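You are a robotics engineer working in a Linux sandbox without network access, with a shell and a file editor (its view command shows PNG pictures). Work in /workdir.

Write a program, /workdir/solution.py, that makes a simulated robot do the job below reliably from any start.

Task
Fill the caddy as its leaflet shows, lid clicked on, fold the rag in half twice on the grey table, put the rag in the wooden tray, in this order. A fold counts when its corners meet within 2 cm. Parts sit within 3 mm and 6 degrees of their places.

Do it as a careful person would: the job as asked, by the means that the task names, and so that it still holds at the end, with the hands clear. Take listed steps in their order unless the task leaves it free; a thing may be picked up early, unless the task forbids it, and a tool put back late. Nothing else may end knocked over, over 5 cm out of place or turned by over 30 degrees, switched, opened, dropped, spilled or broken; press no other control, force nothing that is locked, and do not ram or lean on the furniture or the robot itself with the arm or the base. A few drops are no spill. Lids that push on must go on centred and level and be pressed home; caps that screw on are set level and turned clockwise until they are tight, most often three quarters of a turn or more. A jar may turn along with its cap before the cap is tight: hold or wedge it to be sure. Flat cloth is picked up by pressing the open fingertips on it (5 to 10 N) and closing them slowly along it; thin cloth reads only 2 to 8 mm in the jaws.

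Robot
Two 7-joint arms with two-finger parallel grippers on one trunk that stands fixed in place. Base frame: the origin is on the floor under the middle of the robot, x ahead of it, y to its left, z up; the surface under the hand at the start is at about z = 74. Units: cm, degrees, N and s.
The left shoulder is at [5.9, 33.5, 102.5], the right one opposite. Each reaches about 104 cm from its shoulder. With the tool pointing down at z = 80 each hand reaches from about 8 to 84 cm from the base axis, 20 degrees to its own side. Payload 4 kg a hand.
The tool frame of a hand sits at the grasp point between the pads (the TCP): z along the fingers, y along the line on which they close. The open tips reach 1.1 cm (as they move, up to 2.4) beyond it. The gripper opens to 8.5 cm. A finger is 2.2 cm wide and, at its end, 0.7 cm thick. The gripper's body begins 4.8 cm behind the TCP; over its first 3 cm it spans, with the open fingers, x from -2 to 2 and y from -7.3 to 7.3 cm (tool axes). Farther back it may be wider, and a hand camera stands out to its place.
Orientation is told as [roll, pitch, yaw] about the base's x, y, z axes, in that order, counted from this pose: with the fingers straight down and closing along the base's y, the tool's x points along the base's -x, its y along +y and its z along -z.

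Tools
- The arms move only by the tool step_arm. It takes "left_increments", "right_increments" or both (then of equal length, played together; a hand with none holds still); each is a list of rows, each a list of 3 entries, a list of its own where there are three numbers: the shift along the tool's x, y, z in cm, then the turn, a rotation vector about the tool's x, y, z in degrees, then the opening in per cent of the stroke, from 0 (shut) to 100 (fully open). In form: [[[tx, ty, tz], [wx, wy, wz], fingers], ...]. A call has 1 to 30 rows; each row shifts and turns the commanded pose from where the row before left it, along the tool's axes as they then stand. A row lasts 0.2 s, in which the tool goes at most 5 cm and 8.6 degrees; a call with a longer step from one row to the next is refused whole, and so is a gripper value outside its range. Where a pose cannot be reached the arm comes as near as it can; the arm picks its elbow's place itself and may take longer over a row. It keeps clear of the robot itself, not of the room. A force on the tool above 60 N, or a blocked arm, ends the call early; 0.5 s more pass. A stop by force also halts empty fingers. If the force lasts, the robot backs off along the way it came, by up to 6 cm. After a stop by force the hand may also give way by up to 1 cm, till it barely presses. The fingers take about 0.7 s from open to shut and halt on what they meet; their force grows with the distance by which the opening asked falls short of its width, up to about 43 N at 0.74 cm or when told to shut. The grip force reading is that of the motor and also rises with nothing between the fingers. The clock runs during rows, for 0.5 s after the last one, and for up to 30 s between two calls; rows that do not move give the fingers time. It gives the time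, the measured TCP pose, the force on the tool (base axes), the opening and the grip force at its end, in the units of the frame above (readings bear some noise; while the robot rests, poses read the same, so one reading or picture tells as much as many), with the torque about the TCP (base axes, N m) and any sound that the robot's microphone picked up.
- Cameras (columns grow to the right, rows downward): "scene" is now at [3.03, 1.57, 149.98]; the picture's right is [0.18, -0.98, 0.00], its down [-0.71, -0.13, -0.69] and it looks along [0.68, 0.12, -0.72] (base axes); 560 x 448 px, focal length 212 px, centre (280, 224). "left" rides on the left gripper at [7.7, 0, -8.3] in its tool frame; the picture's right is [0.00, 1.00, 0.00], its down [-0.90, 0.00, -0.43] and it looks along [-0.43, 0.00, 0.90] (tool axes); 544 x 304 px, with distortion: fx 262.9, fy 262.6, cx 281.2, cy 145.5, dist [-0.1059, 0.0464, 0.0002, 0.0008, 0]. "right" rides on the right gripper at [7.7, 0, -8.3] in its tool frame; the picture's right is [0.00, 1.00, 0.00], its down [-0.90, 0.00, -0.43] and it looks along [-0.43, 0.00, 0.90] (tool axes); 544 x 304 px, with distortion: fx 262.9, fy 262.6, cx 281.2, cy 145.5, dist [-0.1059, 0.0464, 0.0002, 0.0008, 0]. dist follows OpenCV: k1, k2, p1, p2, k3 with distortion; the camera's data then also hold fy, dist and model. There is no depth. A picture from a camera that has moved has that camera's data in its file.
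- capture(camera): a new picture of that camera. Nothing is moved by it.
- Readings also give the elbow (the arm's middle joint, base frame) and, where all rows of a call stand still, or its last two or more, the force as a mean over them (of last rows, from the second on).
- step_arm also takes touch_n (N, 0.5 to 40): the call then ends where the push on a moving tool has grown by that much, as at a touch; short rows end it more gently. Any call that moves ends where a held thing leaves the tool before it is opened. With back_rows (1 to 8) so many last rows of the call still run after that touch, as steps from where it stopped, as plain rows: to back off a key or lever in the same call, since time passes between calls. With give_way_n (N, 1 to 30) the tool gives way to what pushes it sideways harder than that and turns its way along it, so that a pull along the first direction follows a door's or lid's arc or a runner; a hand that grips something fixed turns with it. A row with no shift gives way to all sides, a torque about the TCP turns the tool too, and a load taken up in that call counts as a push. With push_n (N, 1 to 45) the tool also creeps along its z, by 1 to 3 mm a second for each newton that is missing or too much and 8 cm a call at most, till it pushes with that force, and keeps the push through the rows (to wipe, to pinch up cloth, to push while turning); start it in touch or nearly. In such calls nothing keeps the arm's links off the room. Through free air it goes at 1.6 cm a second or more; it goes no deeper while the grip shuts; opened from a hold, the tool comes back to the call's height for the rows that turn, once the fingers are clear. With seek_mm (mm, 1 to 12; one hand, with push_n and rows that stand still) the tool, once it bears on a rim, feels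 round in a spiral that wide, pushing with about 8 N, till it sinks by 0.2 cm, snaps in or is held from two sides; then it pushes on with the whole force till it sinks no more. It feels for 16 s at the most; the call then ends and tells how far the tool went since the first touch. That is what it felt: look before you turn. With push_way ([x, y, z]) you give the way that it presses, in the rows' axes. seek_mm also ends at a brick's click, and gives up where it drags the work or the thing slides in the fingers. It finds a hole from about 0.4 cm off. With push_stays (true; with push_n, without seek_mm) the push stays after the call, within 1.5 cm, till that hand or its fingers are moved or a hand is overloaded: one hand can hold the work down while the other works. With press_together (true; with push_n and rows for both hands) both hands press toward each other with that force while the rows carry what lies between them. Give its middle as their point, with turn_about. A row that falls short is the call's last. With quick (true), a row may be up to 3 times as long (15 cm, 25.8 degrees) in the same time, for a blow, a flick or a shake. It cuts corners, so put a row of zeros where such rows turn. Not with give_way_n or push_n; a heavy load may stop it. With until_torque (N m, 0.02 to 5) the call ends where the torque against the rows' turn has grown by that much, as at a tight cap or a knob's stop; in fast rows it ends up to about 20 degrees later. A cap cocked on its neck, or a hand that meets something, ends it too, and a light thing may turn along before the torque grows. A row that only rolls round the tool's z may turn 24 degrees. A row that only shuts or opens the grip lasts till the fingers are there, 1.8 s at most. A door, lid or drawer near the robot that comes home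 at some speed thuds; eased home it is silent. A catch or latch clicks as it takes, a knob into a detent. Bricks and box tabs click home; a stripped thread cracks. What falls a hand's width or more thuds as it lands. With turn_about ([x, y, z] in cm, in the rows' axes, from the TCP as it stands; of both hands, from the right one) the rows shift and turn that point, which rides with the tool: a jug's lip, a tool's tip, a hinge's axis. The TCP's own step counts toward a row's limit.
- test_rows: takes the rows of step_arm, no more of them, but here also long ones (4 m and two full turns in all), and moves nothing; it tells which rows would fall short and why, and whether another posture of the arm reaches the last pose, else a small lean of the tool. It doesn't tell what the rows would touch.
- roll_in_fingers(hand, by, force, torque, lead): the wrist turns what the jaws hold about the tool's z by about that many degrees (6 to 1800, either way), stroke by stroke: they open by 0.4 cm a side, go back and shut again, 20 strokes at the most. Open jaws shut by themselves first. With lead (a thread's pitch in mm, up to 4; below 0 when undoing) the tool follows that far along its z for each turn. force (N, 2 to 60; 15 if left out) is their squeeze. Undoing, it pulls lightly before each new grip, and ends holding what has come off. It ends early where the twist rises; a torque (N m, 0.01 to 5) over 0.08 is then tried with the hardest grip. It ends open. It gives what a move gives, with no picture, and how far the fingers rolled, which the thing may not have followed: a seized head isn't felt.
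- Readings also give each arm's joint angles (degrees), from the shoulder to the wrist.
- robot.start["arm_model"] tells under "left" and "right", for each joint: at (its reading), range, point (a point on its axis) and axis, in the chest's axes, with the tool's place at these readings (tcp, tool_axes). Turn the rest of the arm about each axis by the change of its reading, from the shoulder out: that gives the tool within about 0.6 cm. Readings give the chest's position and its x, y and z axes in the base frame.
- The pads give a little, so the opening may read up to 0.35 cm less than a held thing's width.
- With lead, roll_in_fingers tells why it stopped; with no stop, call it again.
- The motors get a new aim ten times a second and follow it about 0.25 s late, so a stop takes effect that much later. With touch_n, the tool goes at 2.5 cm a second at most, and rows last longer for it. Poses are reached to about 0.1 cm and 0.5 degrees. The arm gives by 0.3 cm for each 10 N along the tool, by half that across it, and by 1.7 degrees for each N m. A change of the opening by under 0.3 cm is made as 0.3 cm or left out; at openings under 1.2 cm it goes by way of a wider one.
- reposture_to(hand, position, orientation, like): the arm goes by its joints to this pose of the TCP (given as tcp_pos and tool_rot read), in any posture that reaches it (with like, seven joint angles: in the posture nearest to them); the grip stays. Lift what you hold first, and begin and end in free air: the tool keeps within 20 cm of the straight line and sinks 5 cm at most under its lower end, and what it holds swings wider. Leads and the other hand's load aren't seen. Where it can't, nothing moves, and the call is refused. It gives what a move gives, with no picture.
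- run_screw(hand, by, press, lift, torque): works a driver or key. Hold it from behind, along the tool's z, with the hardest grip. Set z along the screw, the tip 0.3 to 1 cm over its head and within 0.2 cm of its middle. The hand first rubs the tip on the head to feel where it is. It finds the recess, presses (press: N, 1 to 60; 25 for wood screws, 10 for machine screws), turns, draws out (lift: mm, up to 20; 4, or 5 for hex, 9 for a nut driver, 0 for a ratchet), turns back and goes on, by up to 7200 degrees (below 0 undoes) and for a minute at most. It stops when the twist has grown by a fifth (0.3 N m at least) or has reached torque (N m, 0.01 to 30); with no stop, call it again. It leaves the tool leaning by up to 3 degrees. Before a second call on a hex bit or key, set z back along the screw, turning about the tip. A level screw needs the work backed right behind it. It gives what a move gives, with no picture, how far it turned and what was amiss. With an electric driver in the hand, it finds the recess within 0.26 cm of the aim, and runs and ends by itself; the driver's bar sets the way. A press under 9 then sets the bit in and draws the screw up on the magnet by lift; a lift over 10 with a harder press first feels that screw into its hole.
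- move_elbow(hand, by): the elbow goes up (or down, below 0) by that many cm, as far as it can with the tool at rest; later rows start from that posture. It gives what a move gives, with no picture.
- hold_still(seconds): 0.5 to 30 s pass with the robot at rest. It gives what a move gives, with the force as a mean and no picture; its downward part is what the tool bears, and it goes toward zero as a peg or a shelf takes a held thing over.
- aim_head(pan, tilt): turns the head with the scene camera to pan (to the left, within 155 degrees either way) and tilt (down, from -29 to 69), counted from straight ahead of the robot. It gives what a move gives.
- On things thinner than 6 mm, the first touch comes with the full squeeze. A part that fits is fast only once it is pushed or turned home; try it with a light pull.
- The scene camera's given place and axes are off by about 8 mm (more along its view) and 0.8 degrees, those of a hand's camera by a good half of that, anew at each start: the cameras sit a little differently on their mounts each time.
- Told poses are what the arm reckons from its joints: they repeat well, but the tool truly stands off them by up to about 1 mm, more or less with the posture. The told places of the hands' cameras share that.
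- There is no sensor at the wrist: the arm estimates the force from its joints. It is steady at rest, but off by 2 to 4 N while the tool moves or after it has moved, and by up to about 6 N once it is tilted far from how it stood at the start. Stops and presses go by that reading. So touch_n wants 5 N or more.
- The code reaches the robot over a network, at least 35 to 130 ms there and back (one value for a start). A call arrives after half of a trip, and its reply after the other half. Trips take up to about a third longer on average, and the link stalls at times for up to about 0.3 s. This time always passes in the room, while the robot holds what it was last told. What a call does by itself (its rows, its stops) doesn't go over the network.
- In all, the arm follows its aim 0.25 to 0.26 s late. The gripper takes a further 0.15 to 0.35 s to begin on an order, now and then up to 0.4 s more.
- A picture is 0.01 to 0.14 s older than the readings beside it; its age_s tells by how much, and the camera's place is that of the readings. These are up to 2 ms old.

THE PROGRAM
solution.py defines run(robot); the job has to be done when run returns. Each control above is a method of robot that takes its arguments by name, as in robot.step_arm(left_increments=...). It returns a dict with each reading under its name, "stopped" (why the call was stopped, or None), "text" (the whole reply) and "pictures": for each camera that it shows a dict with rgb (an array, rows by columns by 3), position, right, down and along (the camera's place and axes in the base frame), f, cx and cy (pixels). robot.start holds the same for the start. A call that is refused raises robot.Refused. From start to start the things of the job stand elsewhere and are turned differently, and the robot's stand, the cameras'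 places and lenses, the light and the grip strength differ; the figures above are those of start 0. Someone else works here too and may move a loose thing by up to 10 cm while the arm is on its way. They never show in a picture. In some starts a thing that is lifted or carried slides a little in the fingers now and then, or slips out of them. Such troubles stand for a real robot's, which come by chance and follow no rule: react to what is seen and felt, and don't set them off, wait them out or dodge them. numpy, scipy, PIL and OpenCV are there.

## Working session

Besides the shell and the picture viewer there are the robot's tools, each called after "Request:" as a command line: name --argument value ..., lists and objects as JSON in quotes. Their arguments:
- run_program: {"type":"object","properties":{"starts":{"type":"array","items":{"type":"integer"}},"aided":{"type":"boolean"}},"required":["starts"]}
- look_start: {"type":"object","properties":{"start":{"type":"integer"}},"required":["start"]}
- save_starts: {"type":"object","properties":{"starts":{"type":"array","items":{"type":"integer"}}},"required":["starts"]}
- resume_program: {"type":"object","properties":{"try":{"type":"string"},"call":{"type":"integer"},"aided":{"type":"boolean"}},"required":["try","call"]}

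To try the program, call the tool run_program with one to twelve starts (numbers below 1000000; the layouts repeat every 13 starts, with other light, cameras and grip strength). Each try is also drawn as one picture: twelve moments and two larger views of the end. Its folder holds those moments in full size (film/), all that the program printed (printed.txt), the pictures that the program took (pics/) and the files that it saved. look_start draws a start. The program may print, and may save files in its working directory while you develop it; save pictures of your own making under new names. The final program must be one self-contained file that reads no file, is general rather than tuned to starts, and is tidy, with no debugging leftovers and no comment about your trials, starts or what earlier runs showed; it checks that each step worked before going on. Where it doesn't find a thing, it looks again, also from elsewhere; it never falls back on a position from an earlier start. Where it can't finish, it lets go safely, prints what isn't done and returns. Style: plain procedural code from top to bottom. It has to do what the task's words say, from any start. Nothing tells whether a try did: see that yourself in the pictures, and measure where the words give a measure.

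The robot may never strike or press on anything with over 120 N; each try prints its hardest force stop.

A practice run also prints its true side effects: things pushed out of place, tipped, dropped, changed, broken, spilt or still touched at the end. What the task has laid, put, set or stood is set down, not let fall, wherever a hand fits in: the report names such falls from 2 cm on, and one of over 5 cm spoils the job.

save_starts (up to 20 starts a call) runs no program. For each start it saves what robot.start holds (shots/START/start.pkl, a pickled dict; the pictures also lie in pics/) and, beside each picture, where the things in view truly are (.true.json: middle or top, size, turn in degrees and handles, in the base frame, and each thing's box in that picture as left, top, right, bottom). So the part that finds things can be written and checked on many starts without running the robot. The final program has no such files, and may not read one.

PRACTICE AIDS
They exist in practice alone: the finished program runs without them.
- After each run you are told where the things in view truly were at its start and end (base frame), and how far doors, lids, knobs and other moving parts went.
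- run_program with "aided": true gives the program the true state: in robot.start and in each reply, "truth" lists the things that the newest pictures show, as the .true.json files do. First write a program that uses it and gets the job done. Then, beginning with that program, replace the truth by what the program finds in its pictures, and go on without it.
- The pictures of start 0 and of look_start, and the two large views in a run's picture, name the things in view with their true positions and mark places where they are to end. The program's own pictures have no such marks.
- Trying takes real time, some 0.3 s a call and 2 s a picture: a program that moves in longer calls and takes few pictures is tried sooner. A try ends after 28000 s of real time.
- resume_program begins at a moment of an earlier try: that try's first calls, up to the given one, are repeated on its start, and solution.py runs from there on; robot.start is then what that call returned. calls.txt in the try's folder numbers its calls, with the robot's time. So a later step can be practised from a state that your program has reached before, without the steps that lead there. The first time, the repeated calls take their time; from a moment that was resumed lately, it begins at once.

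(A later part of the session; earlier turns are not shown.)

View /workdir/v/a.png

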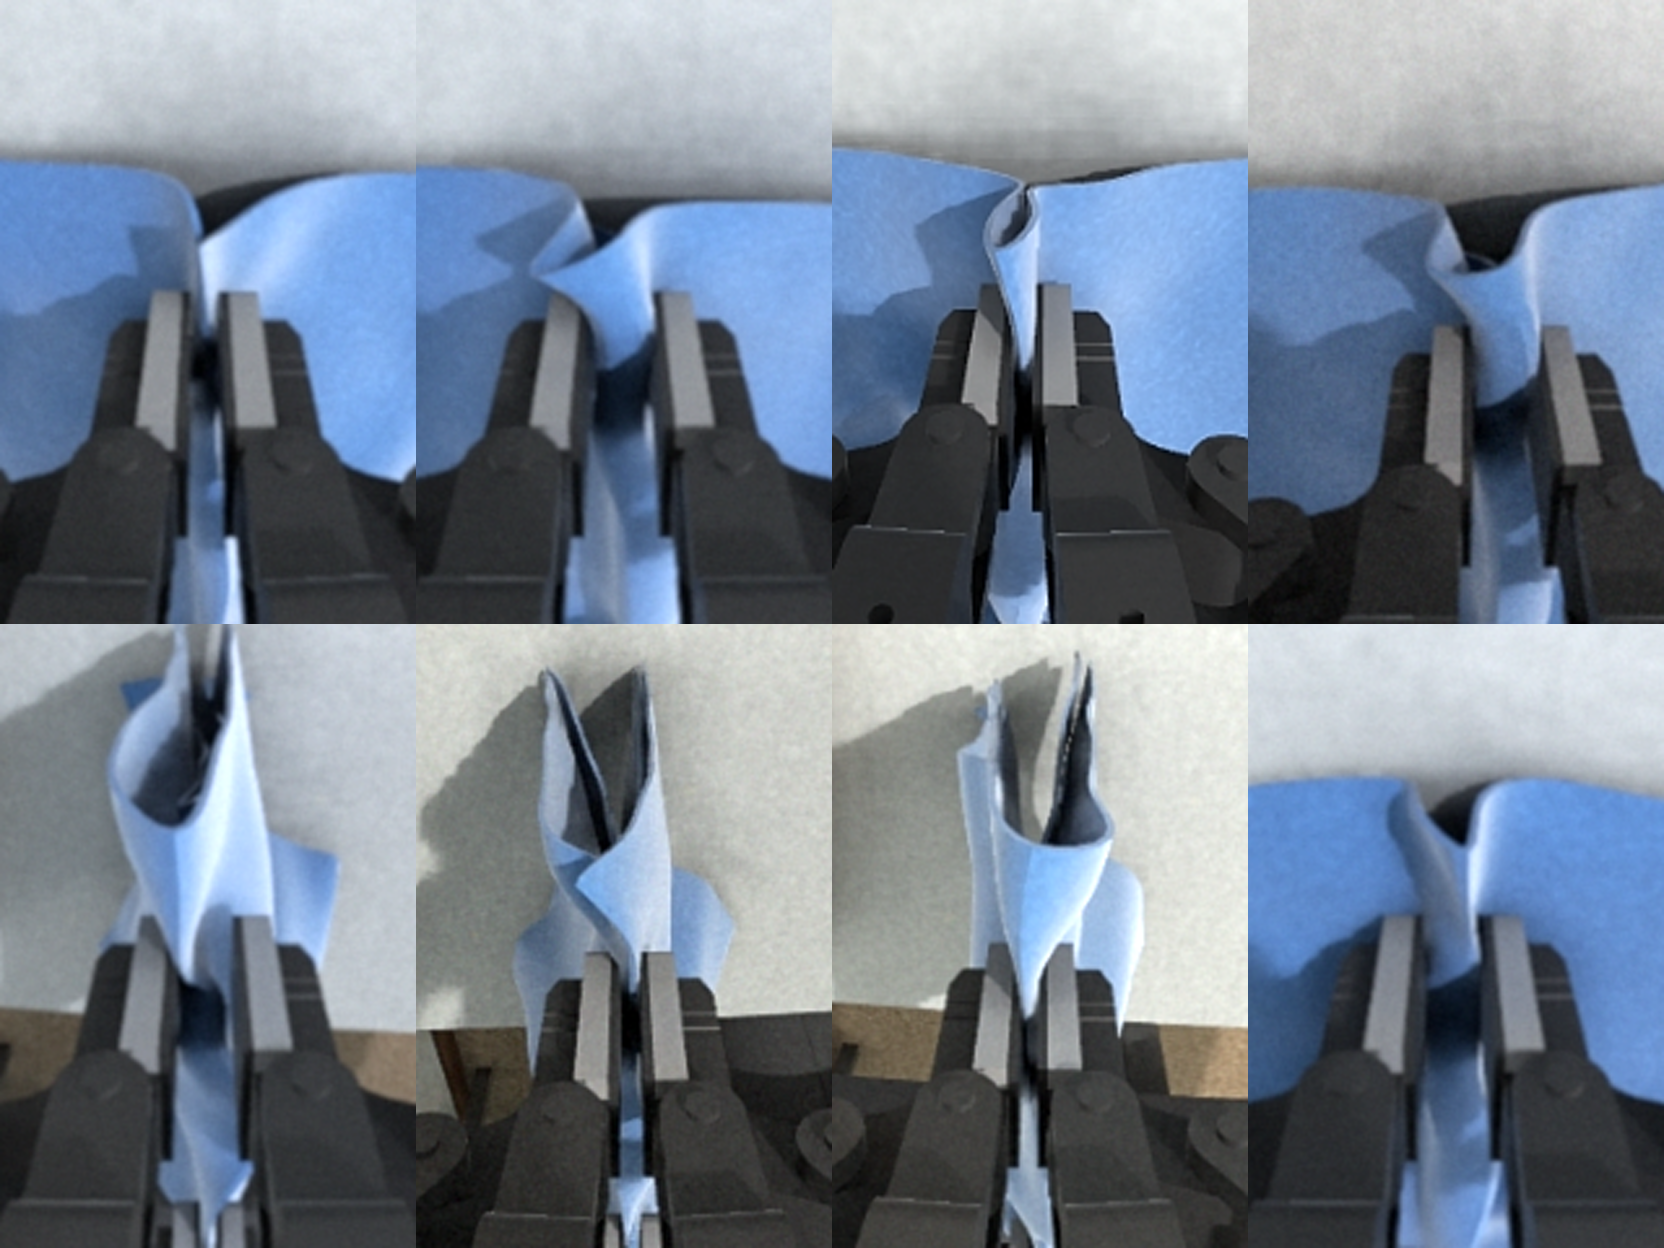

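```bash
cd /workdir && ls && cat lib1.py && tail -60 solution.py
```

```text
grid.py
kin.py
lib0.py
lib1.py
mont.py
pics
runs
shots
solution.py
start0
t1.py
v
vis0.py
import numpy as np, cv2, pickle, time
from scipy.spatial.transform import Rotation as Rot
np.set_printoptions(precision=2,suppress=True,linewidth=200)
R0=np.diag([-1.,1,-1]); UP=np.array([0,0,1.])
S={}; CMD={}
def rot(r=0,p=0,y=0): return Rot.from_euler('xyz',[r,p,y],degrees=True).as_matrix()@R0
def down(y): return rot(0,0,y)
def about(ax,deg): return Rot.from_rotvec(np.array(ax)*np.radians(deg)).as_matrix()
def pose(h): return np.array(S['r'][h+'_tcp_pos']),rot(*S['r'][h+'_tool_rot'])
def sync(h): CMD[h]=pose(h)
def begin(robot):
    S['r']=robot.start; S['robot']=robot
    for h in ('left','right'): sync(h)
def show(tag,hs=('left','right'),J=False):
    r=S['r']
    extra=[l[:110] for l in r['text'].split('\n') if not l.startswith(('clock','left_','right_','chest','head pan','left joints','right joints','stops so'))]
    s=f"{tag} t={r['clock']}"
    for h in hs:
        s+=f" | {h[0]} {r[h+'_tcp_pos']} {r[h+'_tool_rot']} F{r[h+'_wrist_force']} w{r[h+'_width']} {r[h+'_finger_force']}"
        if J: s+=f" J{np.round(r[h+'_joint angles']).astype(int).tolist()} e{np.round(r[h+'_elbow']).astype(int).tolist()}"
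    print(s.replace(', ',' '),extra or '')
def path(P,step=4.5,turn=8,**kw):
    robot=S['robot']
    cur={h:CMD[h] for h in P}; rows={h:[] for h in P}
    for k in range(len(next(iter(P.values())))):
        n=1
        for h in P:
            n=max(n,int(np.ceil(np.linalg.norm(np.array(P[h][k][0])-cur[h][0])/step)),int(np.ceil(np.degrees(Rot.from_matrix(cur[h][1].T@P[h][k][1]).magnitude())/turn)))
        for h in P:
            p1,Rb,g=P[h][k];p1=np.array(p1,float);p0,R=cur[h]
            rv=Rot.from_matrix(R.T@Rb).as_rotvec()
            for i in range(n):
                rows[h].append([(R.T@(p1-p0)/n).tolist(),np.degrees(rv/n).tolist(),float(g)])
                R=R@Rot.from_rotvec(rv/n).as_matrix()
            cur[h]=(p1,Rb)
    n=len(next(iter(rows.values())))
    for i in range(0,n,30):
        S['r']=robot.step_arm(**{h+'_increments':rows[h][i:i+30] for h in P},**kw)
        if S['r']['stopped']: break
    for h in P:
        CMD[h]=cur[h]
        if S['r']['stopped'] or 'push_n' in kw or np.linalg.norm(pose(h)[0]-cur[h][0])>.35: sync(h)
    return S['r']
def still(G,**kw):
    S['r']=S['robot'].step_arm(**{h+'_increments':[[[0,0,0],[0,0,0],float(g)] for g in G[h]] for h in G},**kw)
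    if 'push_n' in kw or S['r']['stopped']:
        for h in G:
            p,R=pose(h); CMD[h]=(p-UP*0.03*max(0,S['r'][h+'_wrist_force'][2]),CMD[h][1])
    return S['r']
def home(h,p,yaw):
    s=1 if h=='left' else -1
    q1=-s*np.degrees(np.arctan2(p[1]-33*s,p[0]-6))
    q7=s*((180-yaw+180)%360-180)-q1
    S['r']=S['robot'].reposture_to(hand=h,position=list(map(float,p)),orientation=[0,0,float((yaw+180)%360-180)],like=[q1,15,0,100,0,65,q7])
    CMD[h]=(np.array(p,float),down(yaw))
N=[0]
def snap(c,name=None):
    r=S['robot'].capture(camera=c)
    p=r['pictures'][c]; N[0]+=1
    S['T']={t['name']:t for t in r.get('truth',[])}
    if name: pickle.dump((p,{k:v for k,v in r.items() if k!='pictures'}),open(f'snap_{name}.pkl','wb'))
    return p
def rag(c='left'):
    snap(c)
    t=S['T'].get('rag')
    if t is None: snap('scene'); t=S['T']['rag']
    print('   rag',t['own_corners'],'top',t['top_z'],t['lies_open'])
    return np.array(t['own_corners'])
def ext(w): return float(np.interp(w,[0,1.73,3.44,5.12,6.84,8.52],[2.42,2.44,2.33,2.08,1.68,1.09]))
def pct(w): return float(np.clip(w/8.52*100,0,100))
import builtins
def print(*a):
    with open('log.txt','a') as f: builtins.print(*a,file=f)
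def pinch(hs,w,n=7):
    g=pct(w)
    for h in hs: still({h:[g]*4},push_n=n)
    for h in hs:
        still({h:list(np.linspace(g,0,10))+[0]},push_n=n);show('shut',[h])
def gaps(c): return [round(float(np.linalg.norm(c[i]-c[j])),1) for i,j in ((0,3),(1,2),(0,1),(3,2),(0,2),(1,3))]
def pinch2(hs,w,n=7):
    g=pct(w)
    still({h:[g]*4 for h in hs},push_n=n);show('push',hs)
    still({h:list(np.linspace(g,0,12))+[0,0] for h in hs},push_n=n);show('shut',hs)
def frame(v):
    v=np.array([v[0],v[1],0]);v/=np.linalg.norm(v);return v,np.array([-v[1],v[0],0]),np.degrees(np.arctan2(v[1],v[0]))
def tcp(tip,R,w=0):
    z=R[:,2];s=np.linalg.norm(z[:2])
    return tip-z*ext(w)+UP*1.1*s
def fold1(c,w=4.5):
    ex,ey,a=frame(c[3]-c[0]+c[2]-c[1])
    R={'left':down(a-90),'right':down(a+90)}
    c[:,2]=74
    G={'left':(c[0]+c[3])/2-3*ey,'right':(c[1]+c[2])/2+3*ey}
    home('left',[45,20,100],a-90);home('right',[45,-22,100],a+90)
    g=pct(w)
    path({h:[(G[h]+16*UP,R[h],g),(G[h]+3*UP,R[h],g)] for h in G})
    pinch2(list(G),w)
    path({h:[(G[h]+17.5*UP+6*ex,R[h],0)] for h in G},step=2);show('lift')
    Rt={h:about(ey,-20)@R[h] for h in G}
    path({h:[(G[h]+14*UP+2*ex,R[h],0),(G[h]+8*UP-4*ex,Rt[h],0),(G[h]+3.2*UP-10*ex,Rt[h],0)] for h in G},step=1.5);show('laid')
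    path({h:[(G[h]+3.4*UP-11*ex,Rt[h],25),(G[h]+4*UP-13*ex,Rt[h],35),(G[h]+8*UP-15*ex,Rt[h],35),(G[h]+22*UP-8*ex,R[h],100)] for h in G},step=1.5);show('up')
    c=rag('right');print(gaps(c));return c
def fold2(c,w,tn,tf,n=7,d=-1):
    e=c[0]+c[3]-c[1]-c[2];ex,ey,a=frame([e[1],-e[0]])
    m=c.mean(0);m[2]=74
    R={'left':about(ey,tf)@down(a+180),'right':about(ey,-tn)@down(a)}
    G={'left':m-2.8*ex,'right':m-12.3*ex}
    g=pct(w)
    path({'right':[(m-20*ex-18*ey+22*UP,down(a+45),g),(m-20*ex-14*ey+20*UP,R['right'],g)],'left':[(m+12*ey+22*UP,down(a+225),g),(m+8*ey+20*UP,R['left'],g)]});show('pre',J=True)
    path({h:[(tcp(G[h],R[h],w)+10*UP,R[h],g),(tcp(G[h],R[h],w)+1*UP,R[h],g)] for h in G});show('above',J=True)
    pinch2(list(G),w,n)
    snap('left');snap('right')
    G={h:tcp(G[h],R[h]) for h in G}
    path({h:[(G[h]+17.5*UP-9*d*ey,R[h],0)] for h in G},step=2);show('lift')
    c=rag('left');print(gaps(c));snap('right')
    Rt={h:about(ex,-10*d)@R[h] for h in G}
    path({h:[(G[h]+14.5*UP-5*d*ey,R[h],0),(G[h]+7.5*UP+2*d*ey,Rt[h],0),(G[h]+1*UP+10*d*ey,Rt[h],0)] for h in G},step=1.5);show('laid',J=True)
    c=rag('left');print(gaps(c))
    path({h:[(G[h]+1.2*UP+11*d*ey,Rt[h],25),(G[h]+1.8*UP+13.5*d*ey,Rt[h],35),(G[h]+6*UP+16*d*ey,Rt[h],35),(G[h]+15*UP+3*d*ey,R[h],100)] for h in G},step=1.5);show('up')
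    c=rag('left');print(gaps(c),c.tolist());return c
def spin(h,p,y0,y1,g):
    n=max(1,int(np.ceil(abs(y1-y0)/90)));p0=CMD[h][0]
    path({h:[(p0+(np.array(p)-p0)*(i+1)/n,down(y0+(y1-y0)*(i+1)/n),g) for i in range(n)]})
def fold2(c,w,io,ic,t=6,n=7,d=-1):
    e=c[0]+c[3]-c[1]-c[2];ex,ey,a=frame([e[1],-e[0]])
    m=c.mean(0);m[2]=74
    R={'left':about(ey,t)@down(a+180),'right':about(ey,-t)@down(a)}
    G={'left':m-io*ex,'right':m-(14.6-ic)*ex}
    g=pct(w)
    home('right',G['right']-14*ey-3*ex+20*UP,a+360);spin('left',G['left']+8*ey+3*ex+20*UP,a+270,a+180,g)
    path({h:[(tcp(G[h],R[h],w)+10*UP,R[h],g),(tcp(G[h],R[h],w)+1*UP,R[h],g)] for h in G});show('above',J=True)
    pinch2(list(G),w,n)
    G={h:tcp(G[h],R[h]) for h in G}
    path({h:[(G[h]+17.5*UP-9*d*ey,R[h],0)] for h in G},step=2);show('lift2')
    c=rag('left');print(gaps(c));snap('right')
    path({h:[(G[h]+14.5*UP-5*d*ey,R[h],0),(G[h]+7.5*UP+2*d*ey,R[h],0),(G[h]+1.2*UP+10*d*ey,R[h],0)] for h in G},step=1.5);show('laid',J=True)
    path({h:[(G[h]+1.2*UP+11*d*ey,R[h],25),(G[h]+1.5*UP+13.5*d*ey,R[h],35),(G[h]+6*UP+15*d*ey,R[h],35),(G[h]+15*UP+0*d*ey,R[h],100)] for h in G},step=1.5);show('up')
    c=rag('left');print(gaps(c),c.tolist());snap('right');return c
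def which(robot):
    T={t['name']:t for t in robot.start['truth']}
    c=np.array(T['rag']['own_corners'])
    return [440,403,405,409,348,311,304,368,-1,397,325,291,407].index(int(round(c[0,0]*10))),c
    ex,ey,a=frame(c[3]-c[0]+c[2]-c[1])
    R={'left':down(a-90),'right':down(a+90)}
    c[:,2]=74
    G={'left':(c[0]+c[3])/2-3*ey,'right':(c[1]+c[2])/2+3*ey}
    home('left',[45,20,100],a-90);home('right',[45,-22,100],a+90)
    g=pct(w)
    path({h:[(G[h]+16*UP,R[h],g),(G[h]+3*UP,R[h],g)] for h in G})
    pinch2(list(G),w)
    path({h:[(G[h]+17.5*UP+6*ex,R[h],0)] for h in G},step=2);show('lift')
    Rt={h:about(ey,-20)@R[h] for h in G}
    path({h:[(G[h]+14*UP+2*ex,R[h],0),(G[h]+8*UP-4*ex,Rt[h],0),(G[h]+3.2*UP-10*ex,Rt[h],0)] for h in G},step=1.5);show('laid')
    path({h:[(G[h]+3.4*UP-11*ex,Rt[h],25),(G[h]+4*UP-13*ex,Rt[h],35),(G[h]+8*UP-15*ex,Rt[h],35),(G[h]+22*UP-8*ex,R[h],100)] for h in G},step=1.5);show('up')
    c=rag('right');print(gaps(c));return c
def fold2(c,w,tn,tf,n=7,d=-1):
    e=c[0]+c[3]-c[1]-c[2];ex,ey,a=frame([e[1],-e[0]])
    m=c.mean(0);m[2]=74
    R={'left':about(ey,tf)@down(a+180),'right':about(ey,-tn)@down(a)}
    G={'left':m-2.8*ex,'right':m-12.3*ex}
    g=pct(w)
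    path({'right':[(m-20*ex-18*ey+22*UP,down(a+45),g),(m-20*ex-14*ey+20*UP,R['right'],g)],'left':[(m+12*ey+22*UP,down(a+225),g),(m+8*ey+20*UP,R['left'],g)]});show('pre',J=True)
    path({h:[(tcp(G[h],R[h],w)+10*UP,R[h],g),(tcp(G[h],R[h],w)+1*UP,R[h],g)] for h in G});show('above',J=True)
    pinch2(list(G),w,n)
    snap('left');snap('right')
    G={h:tcp(G[h],R[h]) for h in G}
    path({h:[(G[h]+17.5*UP-9*d*ey,R[h],0)] for h in G},step=2);show('lift')
    c=rag('left');print(gaps(c));snap('right')
    Rt={h:about(ex,-10*d)@R[h] for h in G}
    path({h:[(G[h]+14.5*UP-5*d*ey,R[h],0),(G[h]+7.5*UP+2*d*ey,Rt[h],0),(G[h]+1*UP+10*d*ey,Rt[h],0)] for h in G},step=1.5);show('laid',J=True)
    c=rag('left');print(gaps(c))
    path({h:[(G[h]+1.2*UP+11*d*ey,Rt[h],25),(G[h]+1.8*UP+13.5*d*ey,Rt[h],35),(G[h]+6*UP+16*d*ey,Rt[h],35),(G[h]+15*UP+3*d*ey,R[h],100)] for h in G},step=1.5);show('up')
    c=rag('left');print(gaps(c),c.tolist());return c
def spin(h,p,y0,y1,g):
    n=max(1,int(np.ceil(abs(y1-y0)/90)));p0=CMD[h][0]
    path({h:[(p0+(np.array(p)-p0)*(i+1)/n,down(y0+(y1-y0)*(i+1)/n),g) for i in range(n)]})
def fold2(c,w,io,ic,t=6,n=7,d=-1):
    e=c[0]+c[3]-c[1]-c[2];ex,ey,a=frame([e[1],-e[0]])
    m=c.mean(0);m[2]=74
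    R={'left':about(ey,t)@down(a+180),'right':about(ey,-t)@down(a)}
    G={'left':m-io*ex,'right':m-(14.6-ic)*ex}
    g=pct(w)
    home('right',G['right']-14*ey-3*ex+20*UP,a+360);spin('left',G['left']+8*ey+3*ex+20*UP,a+270,a+180,g)
    path({h:[(tcp(G[h],R[h],w)+10*UP,R[h],g),(tcp(G[h],R[h],w)+1*UP,R[h],g)] for h in G});show('above',J=True)
    pinch2(list(G),w,n)
    G={h:tcp(G[h],R[h]) for h in G}
    path({h:[(G[h]+17.5*UP-9*d*ey,R[h],0)] for h in G},step=2);show('lift2')
    c=rag('left');print(gaps(c));snap('right')
    path({h:[(G[h]+14.5*UP-5*d*ey,R[h],0),(G[h]+7.5*UP+2*d*ey,R[h],0),(G[h]+1.2*UP+10*d*ey,R[h],0)] for h in G},step=1.5);show('laid',J=True)
    path({h:[(G[h]+1.2*UP+11*d*ey,R[h],25),(G[h]+1.5*UP+13.5*d*ey,R[h],35),(G[h]+6*UP+15*d*ey,R[h],35),(G[h]+15*UP+0*d*ey,R[h],100)] for h in G},step=1.5);show('up')
    c=rag('left');print(gaps(c),c.tolist());snap('right');return c
def which(robot):
    T={t['name']:t for t in robot.start['truth']}
    c=np.array(T['rag']['own_corners'])
    return [440,403,405,409,348,311,304,368,-1,397,325,291,407].index(int(round(c[0,0]*10))),c
def run(robot):
    begin(robot)
    s,c=which(robot)
    v={1:(5,3.6,2.2),3:(4,3.6,2.2),9:(6.5,3.6,2.2),0:(5,4.3,2.2,8),2:(5,3.0,2.8),4:(6,3.3,1.5)}[s]
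    print('== variant',s,v)
    c=fold1(c)
    c=fold2(c,*v)
```

```bash
cd /workdir && cat mont.py grid.py vis0.py kin.py && cat shots/0/pics/*scene*.true.json | head -150; nproc; free -g
```

```text
import sys,cv2,numpy as np
def mont(files,cols,out,scale=1):
    ims=[cv2.imread(f) if isinstance(f,str) else f for f in files]
    ims=[cv2.resize(i,None,fx=scale,fy=scale,interpolation=cv2.INTER_CUBIC) for i in ims]
    h=max(i.shape[0] for i in ims);w=max(i.shape[1] for i in ims)
    rows=(len(ims)+cols-1)//cols
    M=np.zeros((rows*h,cols*w,3),np.uint8)
    for k,i in enumerate(ims): M[k//cols*h:k//cols*h+i.shape[0],k%cols*w:k%cols*w+i.shape[1]]=i
    cv2.imwrite(out,M)
if __name__=='__main__':
    mont(sys.argv[4:],int(sys.argv[2]),sys.argv[1],float(sys.argv[3]))
import sys,glob
from mont import *
F=[[x for x in sorted(glob.glob(d+'/pics/*.png')) if 'scene' not in x and '/000_' not in x] for d in sorted(glob.glob(sys.argv[1]))]
n=int(sys.argv[2]);F=[f[-n:] for f in F];blank=np.zeros((304,544,3),np.uint8)
mont([f[k] if k<len(f) else blank for k in range(n) for f in F],len(F),'v/a.png',float(sys.argv[3]) if len(sys.argv)>3 else .7)
import numpy as np,cv2,pickle,json
np.set_printoptions(precision=2,suppress=True,linewidth=200)
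def project(p,X):
    X=np.asarray(X,float);d=X-p['position'];z=d@p['along'];x=d@p['right']/z;y=d@p['down']/z
    if 'dist' in p:
        k1,k2,p1,p2,k3=p['dist'];r=x*x+y*y;s=1+k1*r+k2*r*r+k3*r**3
        x,y=x*s+2*p1*x*y+p2*(r+2*x*x),y*s+p1*(r+2*y*y)+2*p2*x*y
    return np.stack([p['f']*x+p['cx'],p.get('fy',p['f'])*y+p['cy']],-1)
def ortho(p,c,a,hx,hy,z,s):
    u=np.arange(-hy,hy,1/s);v=np.arange(-hx,hx,1/s);U,V=np.meshgrid(u,v)
    ex=np.array([np.cos(a),np.sin(a)]);ey=np.array([-ex[1],ex[0]])
    X=np.dstack([c[0]-V*ex[0]-U*ey[0],c[1]-V*ex[1]-U*ey[1],U*0+z])
    q=project(p,X).astype(np.float32)
    return cv2.remap(p['rgb'],q[...,0],q[...,1],cv2.INTER_CUBIC)
def loadpic(f):
    p={k:(np.array(v) if isinstance(v,list) else v) for k,v in json.load(open(f[:-4]+'.json')).items()}
    p['rgb']=cv2.imread(f)[...,::-1].copy();return p
import numpy as np,pickle
from scipy.spatial.transform import Rotation as Rot
M=pickle.load(open('/workdir/shots/0/start.pkl','rb'))['arm_model']
def fk(h,q):
    m=M[h];R=np.eye(3);t=np.zeros(3);pts=[]
    for i in range(7):
        p=np.array(m['point'][i]);pts.append(R@p+t)
        Ri=Rot.from_rotvec(np.array(m['axis'][i])*np.radians(q[i]-m['at'][i])).as_matrix()
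        t=t+R@(p-Ri@p);R=R@Ri
    o=np.array([0,0,102.5])
    return R@np.array(m['tcp'])+t+o,R@np.array(m['tool_axes']).T,np.array(pts)+o
if __name__=='__main__':
    np.set_printoptions(precision=1,suppress=True)
    print(fk('left',[-23.3, 30.5, -26.8, 86.3, 15.0, 66.3, 174.1]))
    print(fk('left',[0]*7));print(fk('right',[0]*7))
{"time_s": 0.0, "things": [{"name": "paste caddy", "centre": [49.2, -24.7, 75.4], "size": [19.0, 11.0, 2.8], "yaw": -88.0, "tilt": 0, "foot_top_z": [74.0, 76.8], "box": [342, 271, 397, 305]}, {"name": "paste jar", "centre": [71.3, -11.2, 77.0], "size": [5.0, 5.0, 6.0], "yaw": 64.0, "tilt": 0, "foot_top_z": [74.0, 80.0], "box": [328, 228, 341, 244]}, {"name": "sponge damper", "centre": [70.8, -19.3, 75.7], "size": [4.2, 4.2, 3.4], "yaw": -79.0, "tilt": 0, "foot_top_z": [74.0, 77.4], "box": [346, 236, 357, 247]}, {"name": "round brush", "centre": [60.2, -26.9, 75.9], "size": [15.0, 1.4, 1.4], "yaw": -76.0, "tilt": 15, "foot_top_z": [75.0, 76.7], "box": [354, 260, 390, 265]}, {"name": "jar lid", "centre": [80.4, -25.3, 74.7], "size": [5.2, 5.2, 1.4], "yaw": -108.0, "tilt": 0, "foot_top_z": [74.0, 75.4], "box": [357, 225, 369, 234]}, {"name": "rag", "centre": [59.5, 10.2, 74.1], "corners": [[74.1, -8.0, 74.1], [74.0, 28.2, 74.3], [44.0, 29.0, 74.1], [44.1, -7.2, 74.1]], "top_z": 74.3, "own_corners": [[44.0, 29.0, 74.1], [44.1, -7.2, 74.1], [74.1, -8.0, 74.1], [74.0, 28.2, 74.3]], "lies_open": 1.0, "box": [232, 224, 327, 291]}, {"name": "grey table", "top": [70.3, 11.0, 74.0], "size": [102.0, 58.0], "yaw": -90.0}, {"name": "wooden tray", "top": [59.3, 46.5, 74.5], "size": [21.6, 25.6], "yaw": -90.0}, {"name": "brush rest", "centre": [59.7, -25.4, 74.9], "size": [11.0, 3.6, 1.9], "yaw": -76.0, "tilt": 0, "foot_top_z": [74.0, 75.9], "box": [353, 259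, 381, 269]}]}2
               total        used        free      shared  buff/cache   available
Mem:               3           0           3           0           0           3
Swap:              0           0           0
```

View /workdir/start0/pics/000_scene.png

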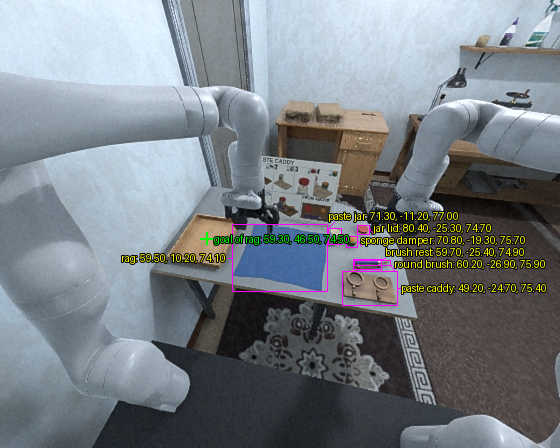

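```bash
cd /workdir && cat > lib2.py <<'EOF'
import numpy as np, cv2, pickle, time, builtins
from scipy.spatial.transform import Rotation as Rot
np.set_printoptions(precision=1,suppress=True,linewidth=200)
R0=np.diag([-1.,1,-1]); UP=np.array([0,0,1.])
S={}; CMD={}
def print(*a):
    with open('log.txt','a') as f: builtins.print(*a,file=f)
def rot(r=0,p=0,y=0): return Rot.from_euler('xyz',[r,p,y],degrees=True).as_matrix()@R0
def down(y): return rot(0,0,y)
def about(ax,deg): return Rot.from_rotvec(np.array(ax)*np.radians(deg)).as_matrix()
def pose(h): return np.array(S['r'][h+'_tcp_pos']),rot(*S['r'][h+'_tool_rot'])
def sync(h): CMD[h]=pose(h)
def begin(robot):
    S['r']=robot.start; S['robot']=robot
    for h in ('left','right'): sync(h)
def extra(): return [l[:110] for l in S['r']['text'].split('\n') if l and not l.startswith(('clock','left_','right_','chest','head pan','left joints','right joints','stops so'))]
def show(tag,hs=('left','right'),J=False):
    r=S['r']
    s=f"  {tag} t={r['clock']}"
    for h in hs:
        s+=f" | {h[0]} {r[h+'_tcp_pos']} {r[h+'_tool_rot']} F{r[h+'_wrist_force']} w{r[h+'_width']} {r[h+'_finger_force']}"
        if J: s+=f" J{np.round(r[h+'_joint angles']).astype(int).tolist()} e{np.round(r[h+'_elbow']).astype(int).tolist()}"
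    print(s.replace(', ',' '),extra() or '')
def path(P,step=4.5,turn=8,**kw):
    robot=S['robot']
    cur={h:CMD[h] for h in P}; rows={h:[] for h in P}
    for k in range(len(next(iter(P.values())))):
        n=1
        for h in P:
            n=max(n,int(np.ceil(np.linalg.norm(np.array(P[h][k][0])-cur[h][0])/step)),int(np.ceil(np.degrees(Rot.from_matrix(cur[h][1].T@P[h][k][1]).magnitude())/turn)))
        for h in P:
            p1,Rb,g=P[h][k];p1=np.array(p1,float);p0,R=cur[h]
            rv=Rot.from_matrix(R.T@Rb).as_rotvec()
            for i in range(n):
                rows[h].append([(R.T@(p1-p0)/n).tolist(),np.degrees(rv/n).tolist(),float(g)])
                R=R@Rot.from_rotvec(rv/n).as_matrix()
            cur[h]=(p1,Rb)
    n=len(next(iter(rows.values())))
    for i in range(0,n,30):
        S['r']=robot.step_arm(**{h+'_increments':rows[h][i:i+30] for h in P},**kw)
        if S['r']['stopped'] or 'out of reach' in S['r']['text']:
            if 'touch_n' not in kw: print('!!',S['r']['stopped'],extra());show('!!',J=True)
            break
    for h in P:
        CMD[h]=cur[h]
        if S['r']['stopped'] or 'push_n' in kw or np.linalg.norm(pose(h)[0]-cur[h][0])>.35: sync(h)
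    return S['r']
def still(G,**kw):
    S['r']=S['robot'].step_arm(**{h+'_increments':[[[0,0,0],[0,0,0],float(g)] for g in G[h]] for h in G},**kw)
    if 'push_n' in kw or S['r']['stopped']:
        for h in G:
            p,R=pose(h); CMD[h]=(p-UP*0.03*max(0,S['r'][h+'_wrist_force'][2]),CMD[h][1])
    return S['r']
def azi(h,p):
    s=1 if h=='left' else -1
    return -s*np.degrees(np.arctan2(p[1]-33.5*s,p[0]-6))
def home(h,p,yaw):
    s=1 if h=='left' else -1
    q1=azi(h,p);q7=s*(180-yaw)-q1
    S['r']=S['robot'].reposture_to(hand=h,position=list(map(float,p)),orientation=[0,0,float((yaw+180)%360-180)],like=[q1,15,0,100,0,65,float(np.clip(q7,-170,170))])
    CMD[h]=(np.array(p,float),down(yaw))
def yawof(h):
    s=1 if h=='left' else -1
    est=180-s*(S['r'][h+'_joint angles'][6]+azi(h,CMD[h][0]))
    y=np.degrees(np.arctan2(-CMD[h][1][0,1],CMD[h][1][1,1]))
    return est+(y-est+180)%360-180
def go(T,**kw):
    y0={h:yawof(h) for h in T};n=max(1,*[int(np.ceil(abs(T[h][1]-y0[h])/90)) for h in T])
    return path({h:[(CMD[h][0]+(np.array(T[h][0])-CMD[h][0])*(i+1)/n,down(y0[h]+(T[h][1]-y0[h])*(i+1)/n),T[h][2]) for i in range(n)] for h in T},**kw)
def snap(c,name=None):
    r=S['robot'].capture(camera=c)
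    p=r['pictures'][c]
    S['T']={t['name']:t for t in r.get('truth',[])}
    if name: pickle.dump((p,{k:v for k,v in r.items() if k!='pictures'}),open(f'snap_{name}.pkl','wb'))
    return p
def gaps(c): return [round(float(np.linalg.norm(c[i]-c[j])),1) for i,j in ((0,3),(1,2),(0,1),(3,2),(0,2),(1,3))]
def rag(c='left',tag=''):
    snap(c)
    t=S['T'].get('rag')
    if t is None: snap('scene'); t=S['T']['rag']
    c=np.array(t['own_corners'])
    print('  rag',tag,str(t['own_corners']).replace(', ',' '),'top',t['top_z'],t['lies_open'],gaps(c))
    S['open']=t['lies_open'];S['top']=t['top_z']
    return c
def ext(w): return float(np.interp(w,[0,1.73,3.44,5.12,6.84,8.52],[2.42,2.44,2.33,2.08,1.68,1.09]))
def pct(w): return float(np.clip(w/8.52*100,0,100))
def W(h): return S['r'][h+'_width']
def pinch(hs,w,n=7,rows=12):
    g=pct(w)
    still({h:[g]*4 for h in hs},push_n=n);show('push',hs)
    still({h:list(np.linspace(g,0,rows))+[0,0] for h in hs},push_n=n);show('shut',hs)
def frame(v):
    v=np.array([v[0],v[1],0]);v/=np.linalg.norm(v);return v,np.array([-v[1],v[0],0]),np.degrees(np.arctan2(v[1],v[0]))
def tcp(tip,R,w=0):
    z=R[:,2];s=np.linalg.norm(z[:2])
    return tip-z*ext(w)+UP*1.1*s
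def which(robot):
    T={t['name']:t for t in robot.start['truth']}
    c=np.array(T['rag']['own_corners'])
    L=[440,403,405,409,348,311,304,368,-1,397,325,291,407];k=int(round(c[0,0]*10))
    return (L.index(k) if k in L else 8),c,T
EOF
cat > cloth.py <<'EOF'
def fold1(c,w=4.5,d=1,bias=0):
    ex,ey,a=frame(c[3]-c[0]+c[2]-c[1])
    R={'left':down(a-90),'right':down(a+90)}
    c[:,2]=74
    G={'left':(c[0]+c[3])/2-3*ey+bias*ex,'right':(c[1]+c[2])/2+3*ey+bias*ex}
    home('left',[45,20,100],a+270);home('right',[45,-22,100],a+90)
    g=pct(w)
    path({h:[(G[h]+16*UP,R[h],g),(G[h]+3*UP,R[h],g)] for h in G})
    pinch(list(G),w)
    o=-5*ex if d>0 else 0*ex
    f=d*ex
    path({h:[(G[h]+9*UP+.3*(o-6*f),R[h],0),(G[h]+17.5*UP+o-6*f,R[h],0)] for h in G},step=2)
    Rt={h:about(ey,20*d)@R[h] for h in G}
    G={h:G[h]+o for h in G}
    path({h:[(G[h]+14*UP-2*f,R[h],0),(G[h]+8*UP+4*f,Rt[h],0),(G[h]+3.2*UP+10*f,Rt[h],0)] for h in G},step=1.5)
    path({h:[(G[h]+3.4*UP+11*f,Rt[h],25),(G[h]+4*UP+13*f,Rt[h],35),(G[h]+8*UP+14*f,Rt[h],35),(G[h]+22*UP+6*f,R[h],50)] for h in G},step=1.5)
    return rag('right','fold1')
def fold2(c,w,io,ic,t=6,n=7,d=-1,seq=None,d1=1):
    e=c[0]+c[3]-c[1]-c[2];ex,ey,a=frame([e[1],-e[0]])
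    m=c.mean(0);m[2]=74
    R={'left':about(ey,t)@down(a+180),'right':about(ey,-t)@down(a)}
    if d1>0: G={'right':m+io*ex,'left':m+(14.6-ic)*ex};ho,hc='right','left'
    else: G={'left':m-io*ex,'right':m-(14.6-ic)*ex};ho,hc='left','right'
    g=pct(w)
    go({'right':(G['right']-14*ey-3*ex+22*UP,a+360,g),'left':(G['left']+10*ey+22*UP,a+180,g)})
    path({h:[(tcp(G[h],R[h],w)+12*UP,R[h],g),(tcp(G[h],R[h],w)+1.5*UP,R[h],g)] for h in G});show('above',J=True)
    if seq is None: pinch(list(G),w,n)
    else:
        pinch([hc],w,n)
        if seq: path({hc:[(tcp(G[hc],R[hc])+seq*UP,R[hc],0)]},step=1)
        pinch([ho],w,n)
    S['w2']=(W(ho),W(hc))
    G={h:tcp(G[h],R[h]) for h in G}
    f=d*ey
    path({h:[(G[h]+9*UP-3*f,R[h],0),(G[h]+18.5*UP-9*f,R[h],0)] for h in G},step=2);show('lift2')
    S['w2b']=(W(ho),W(hc))
    c=rag('left','hang');S['hang']=gaps(c)
    path({h:[(G[h]+14.5*UP-5*f,R[h],0),(G[h]+7.5*UP+2*f,R[h],0),(G[h]+1.2*UP+10*f,R[h],0)] for h in G},step=1.5);show('laid',J=True)
    path({h:[(G[h]+1.2*UP+10.5*f,R[h],25),(G[h]+1.5*UP+12*f,R[h],35),(G[h]+6*UP+13*f,R[h],35),(G[h]+20*UP+0*f,R[h],100)] for h in G},step=1.5)
    c=rag('left','fold2');snap('right');return c,ex,ey,a
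EOF
cat > main.py <<'EOF'
def run(robot):
    begin(robot)
    s,c,T=which(robot)
    V=[dict(w=5,io=1.0,ic=3.5),dict(w=5,io=2.2,ic=3.2),dict(w=5,io=3.2,ic=2.4),dict(w=5,io=3.2,ic=2.4,seq=1.5)]
    v=V[s%4]
    c=fold1(c,bias=-.2);g1=gaps(c)[:2]
    c,ex,ey,a=fold2(c,**v)
    print('==',s,v,g1,S['w2'],S['w2b'],'hang',S['hang'],'end',gaps(c),S['open'],S['top'])
EOF
cat lib2.py cloth.py main.py > solution.py
```

```text
(no output)
```

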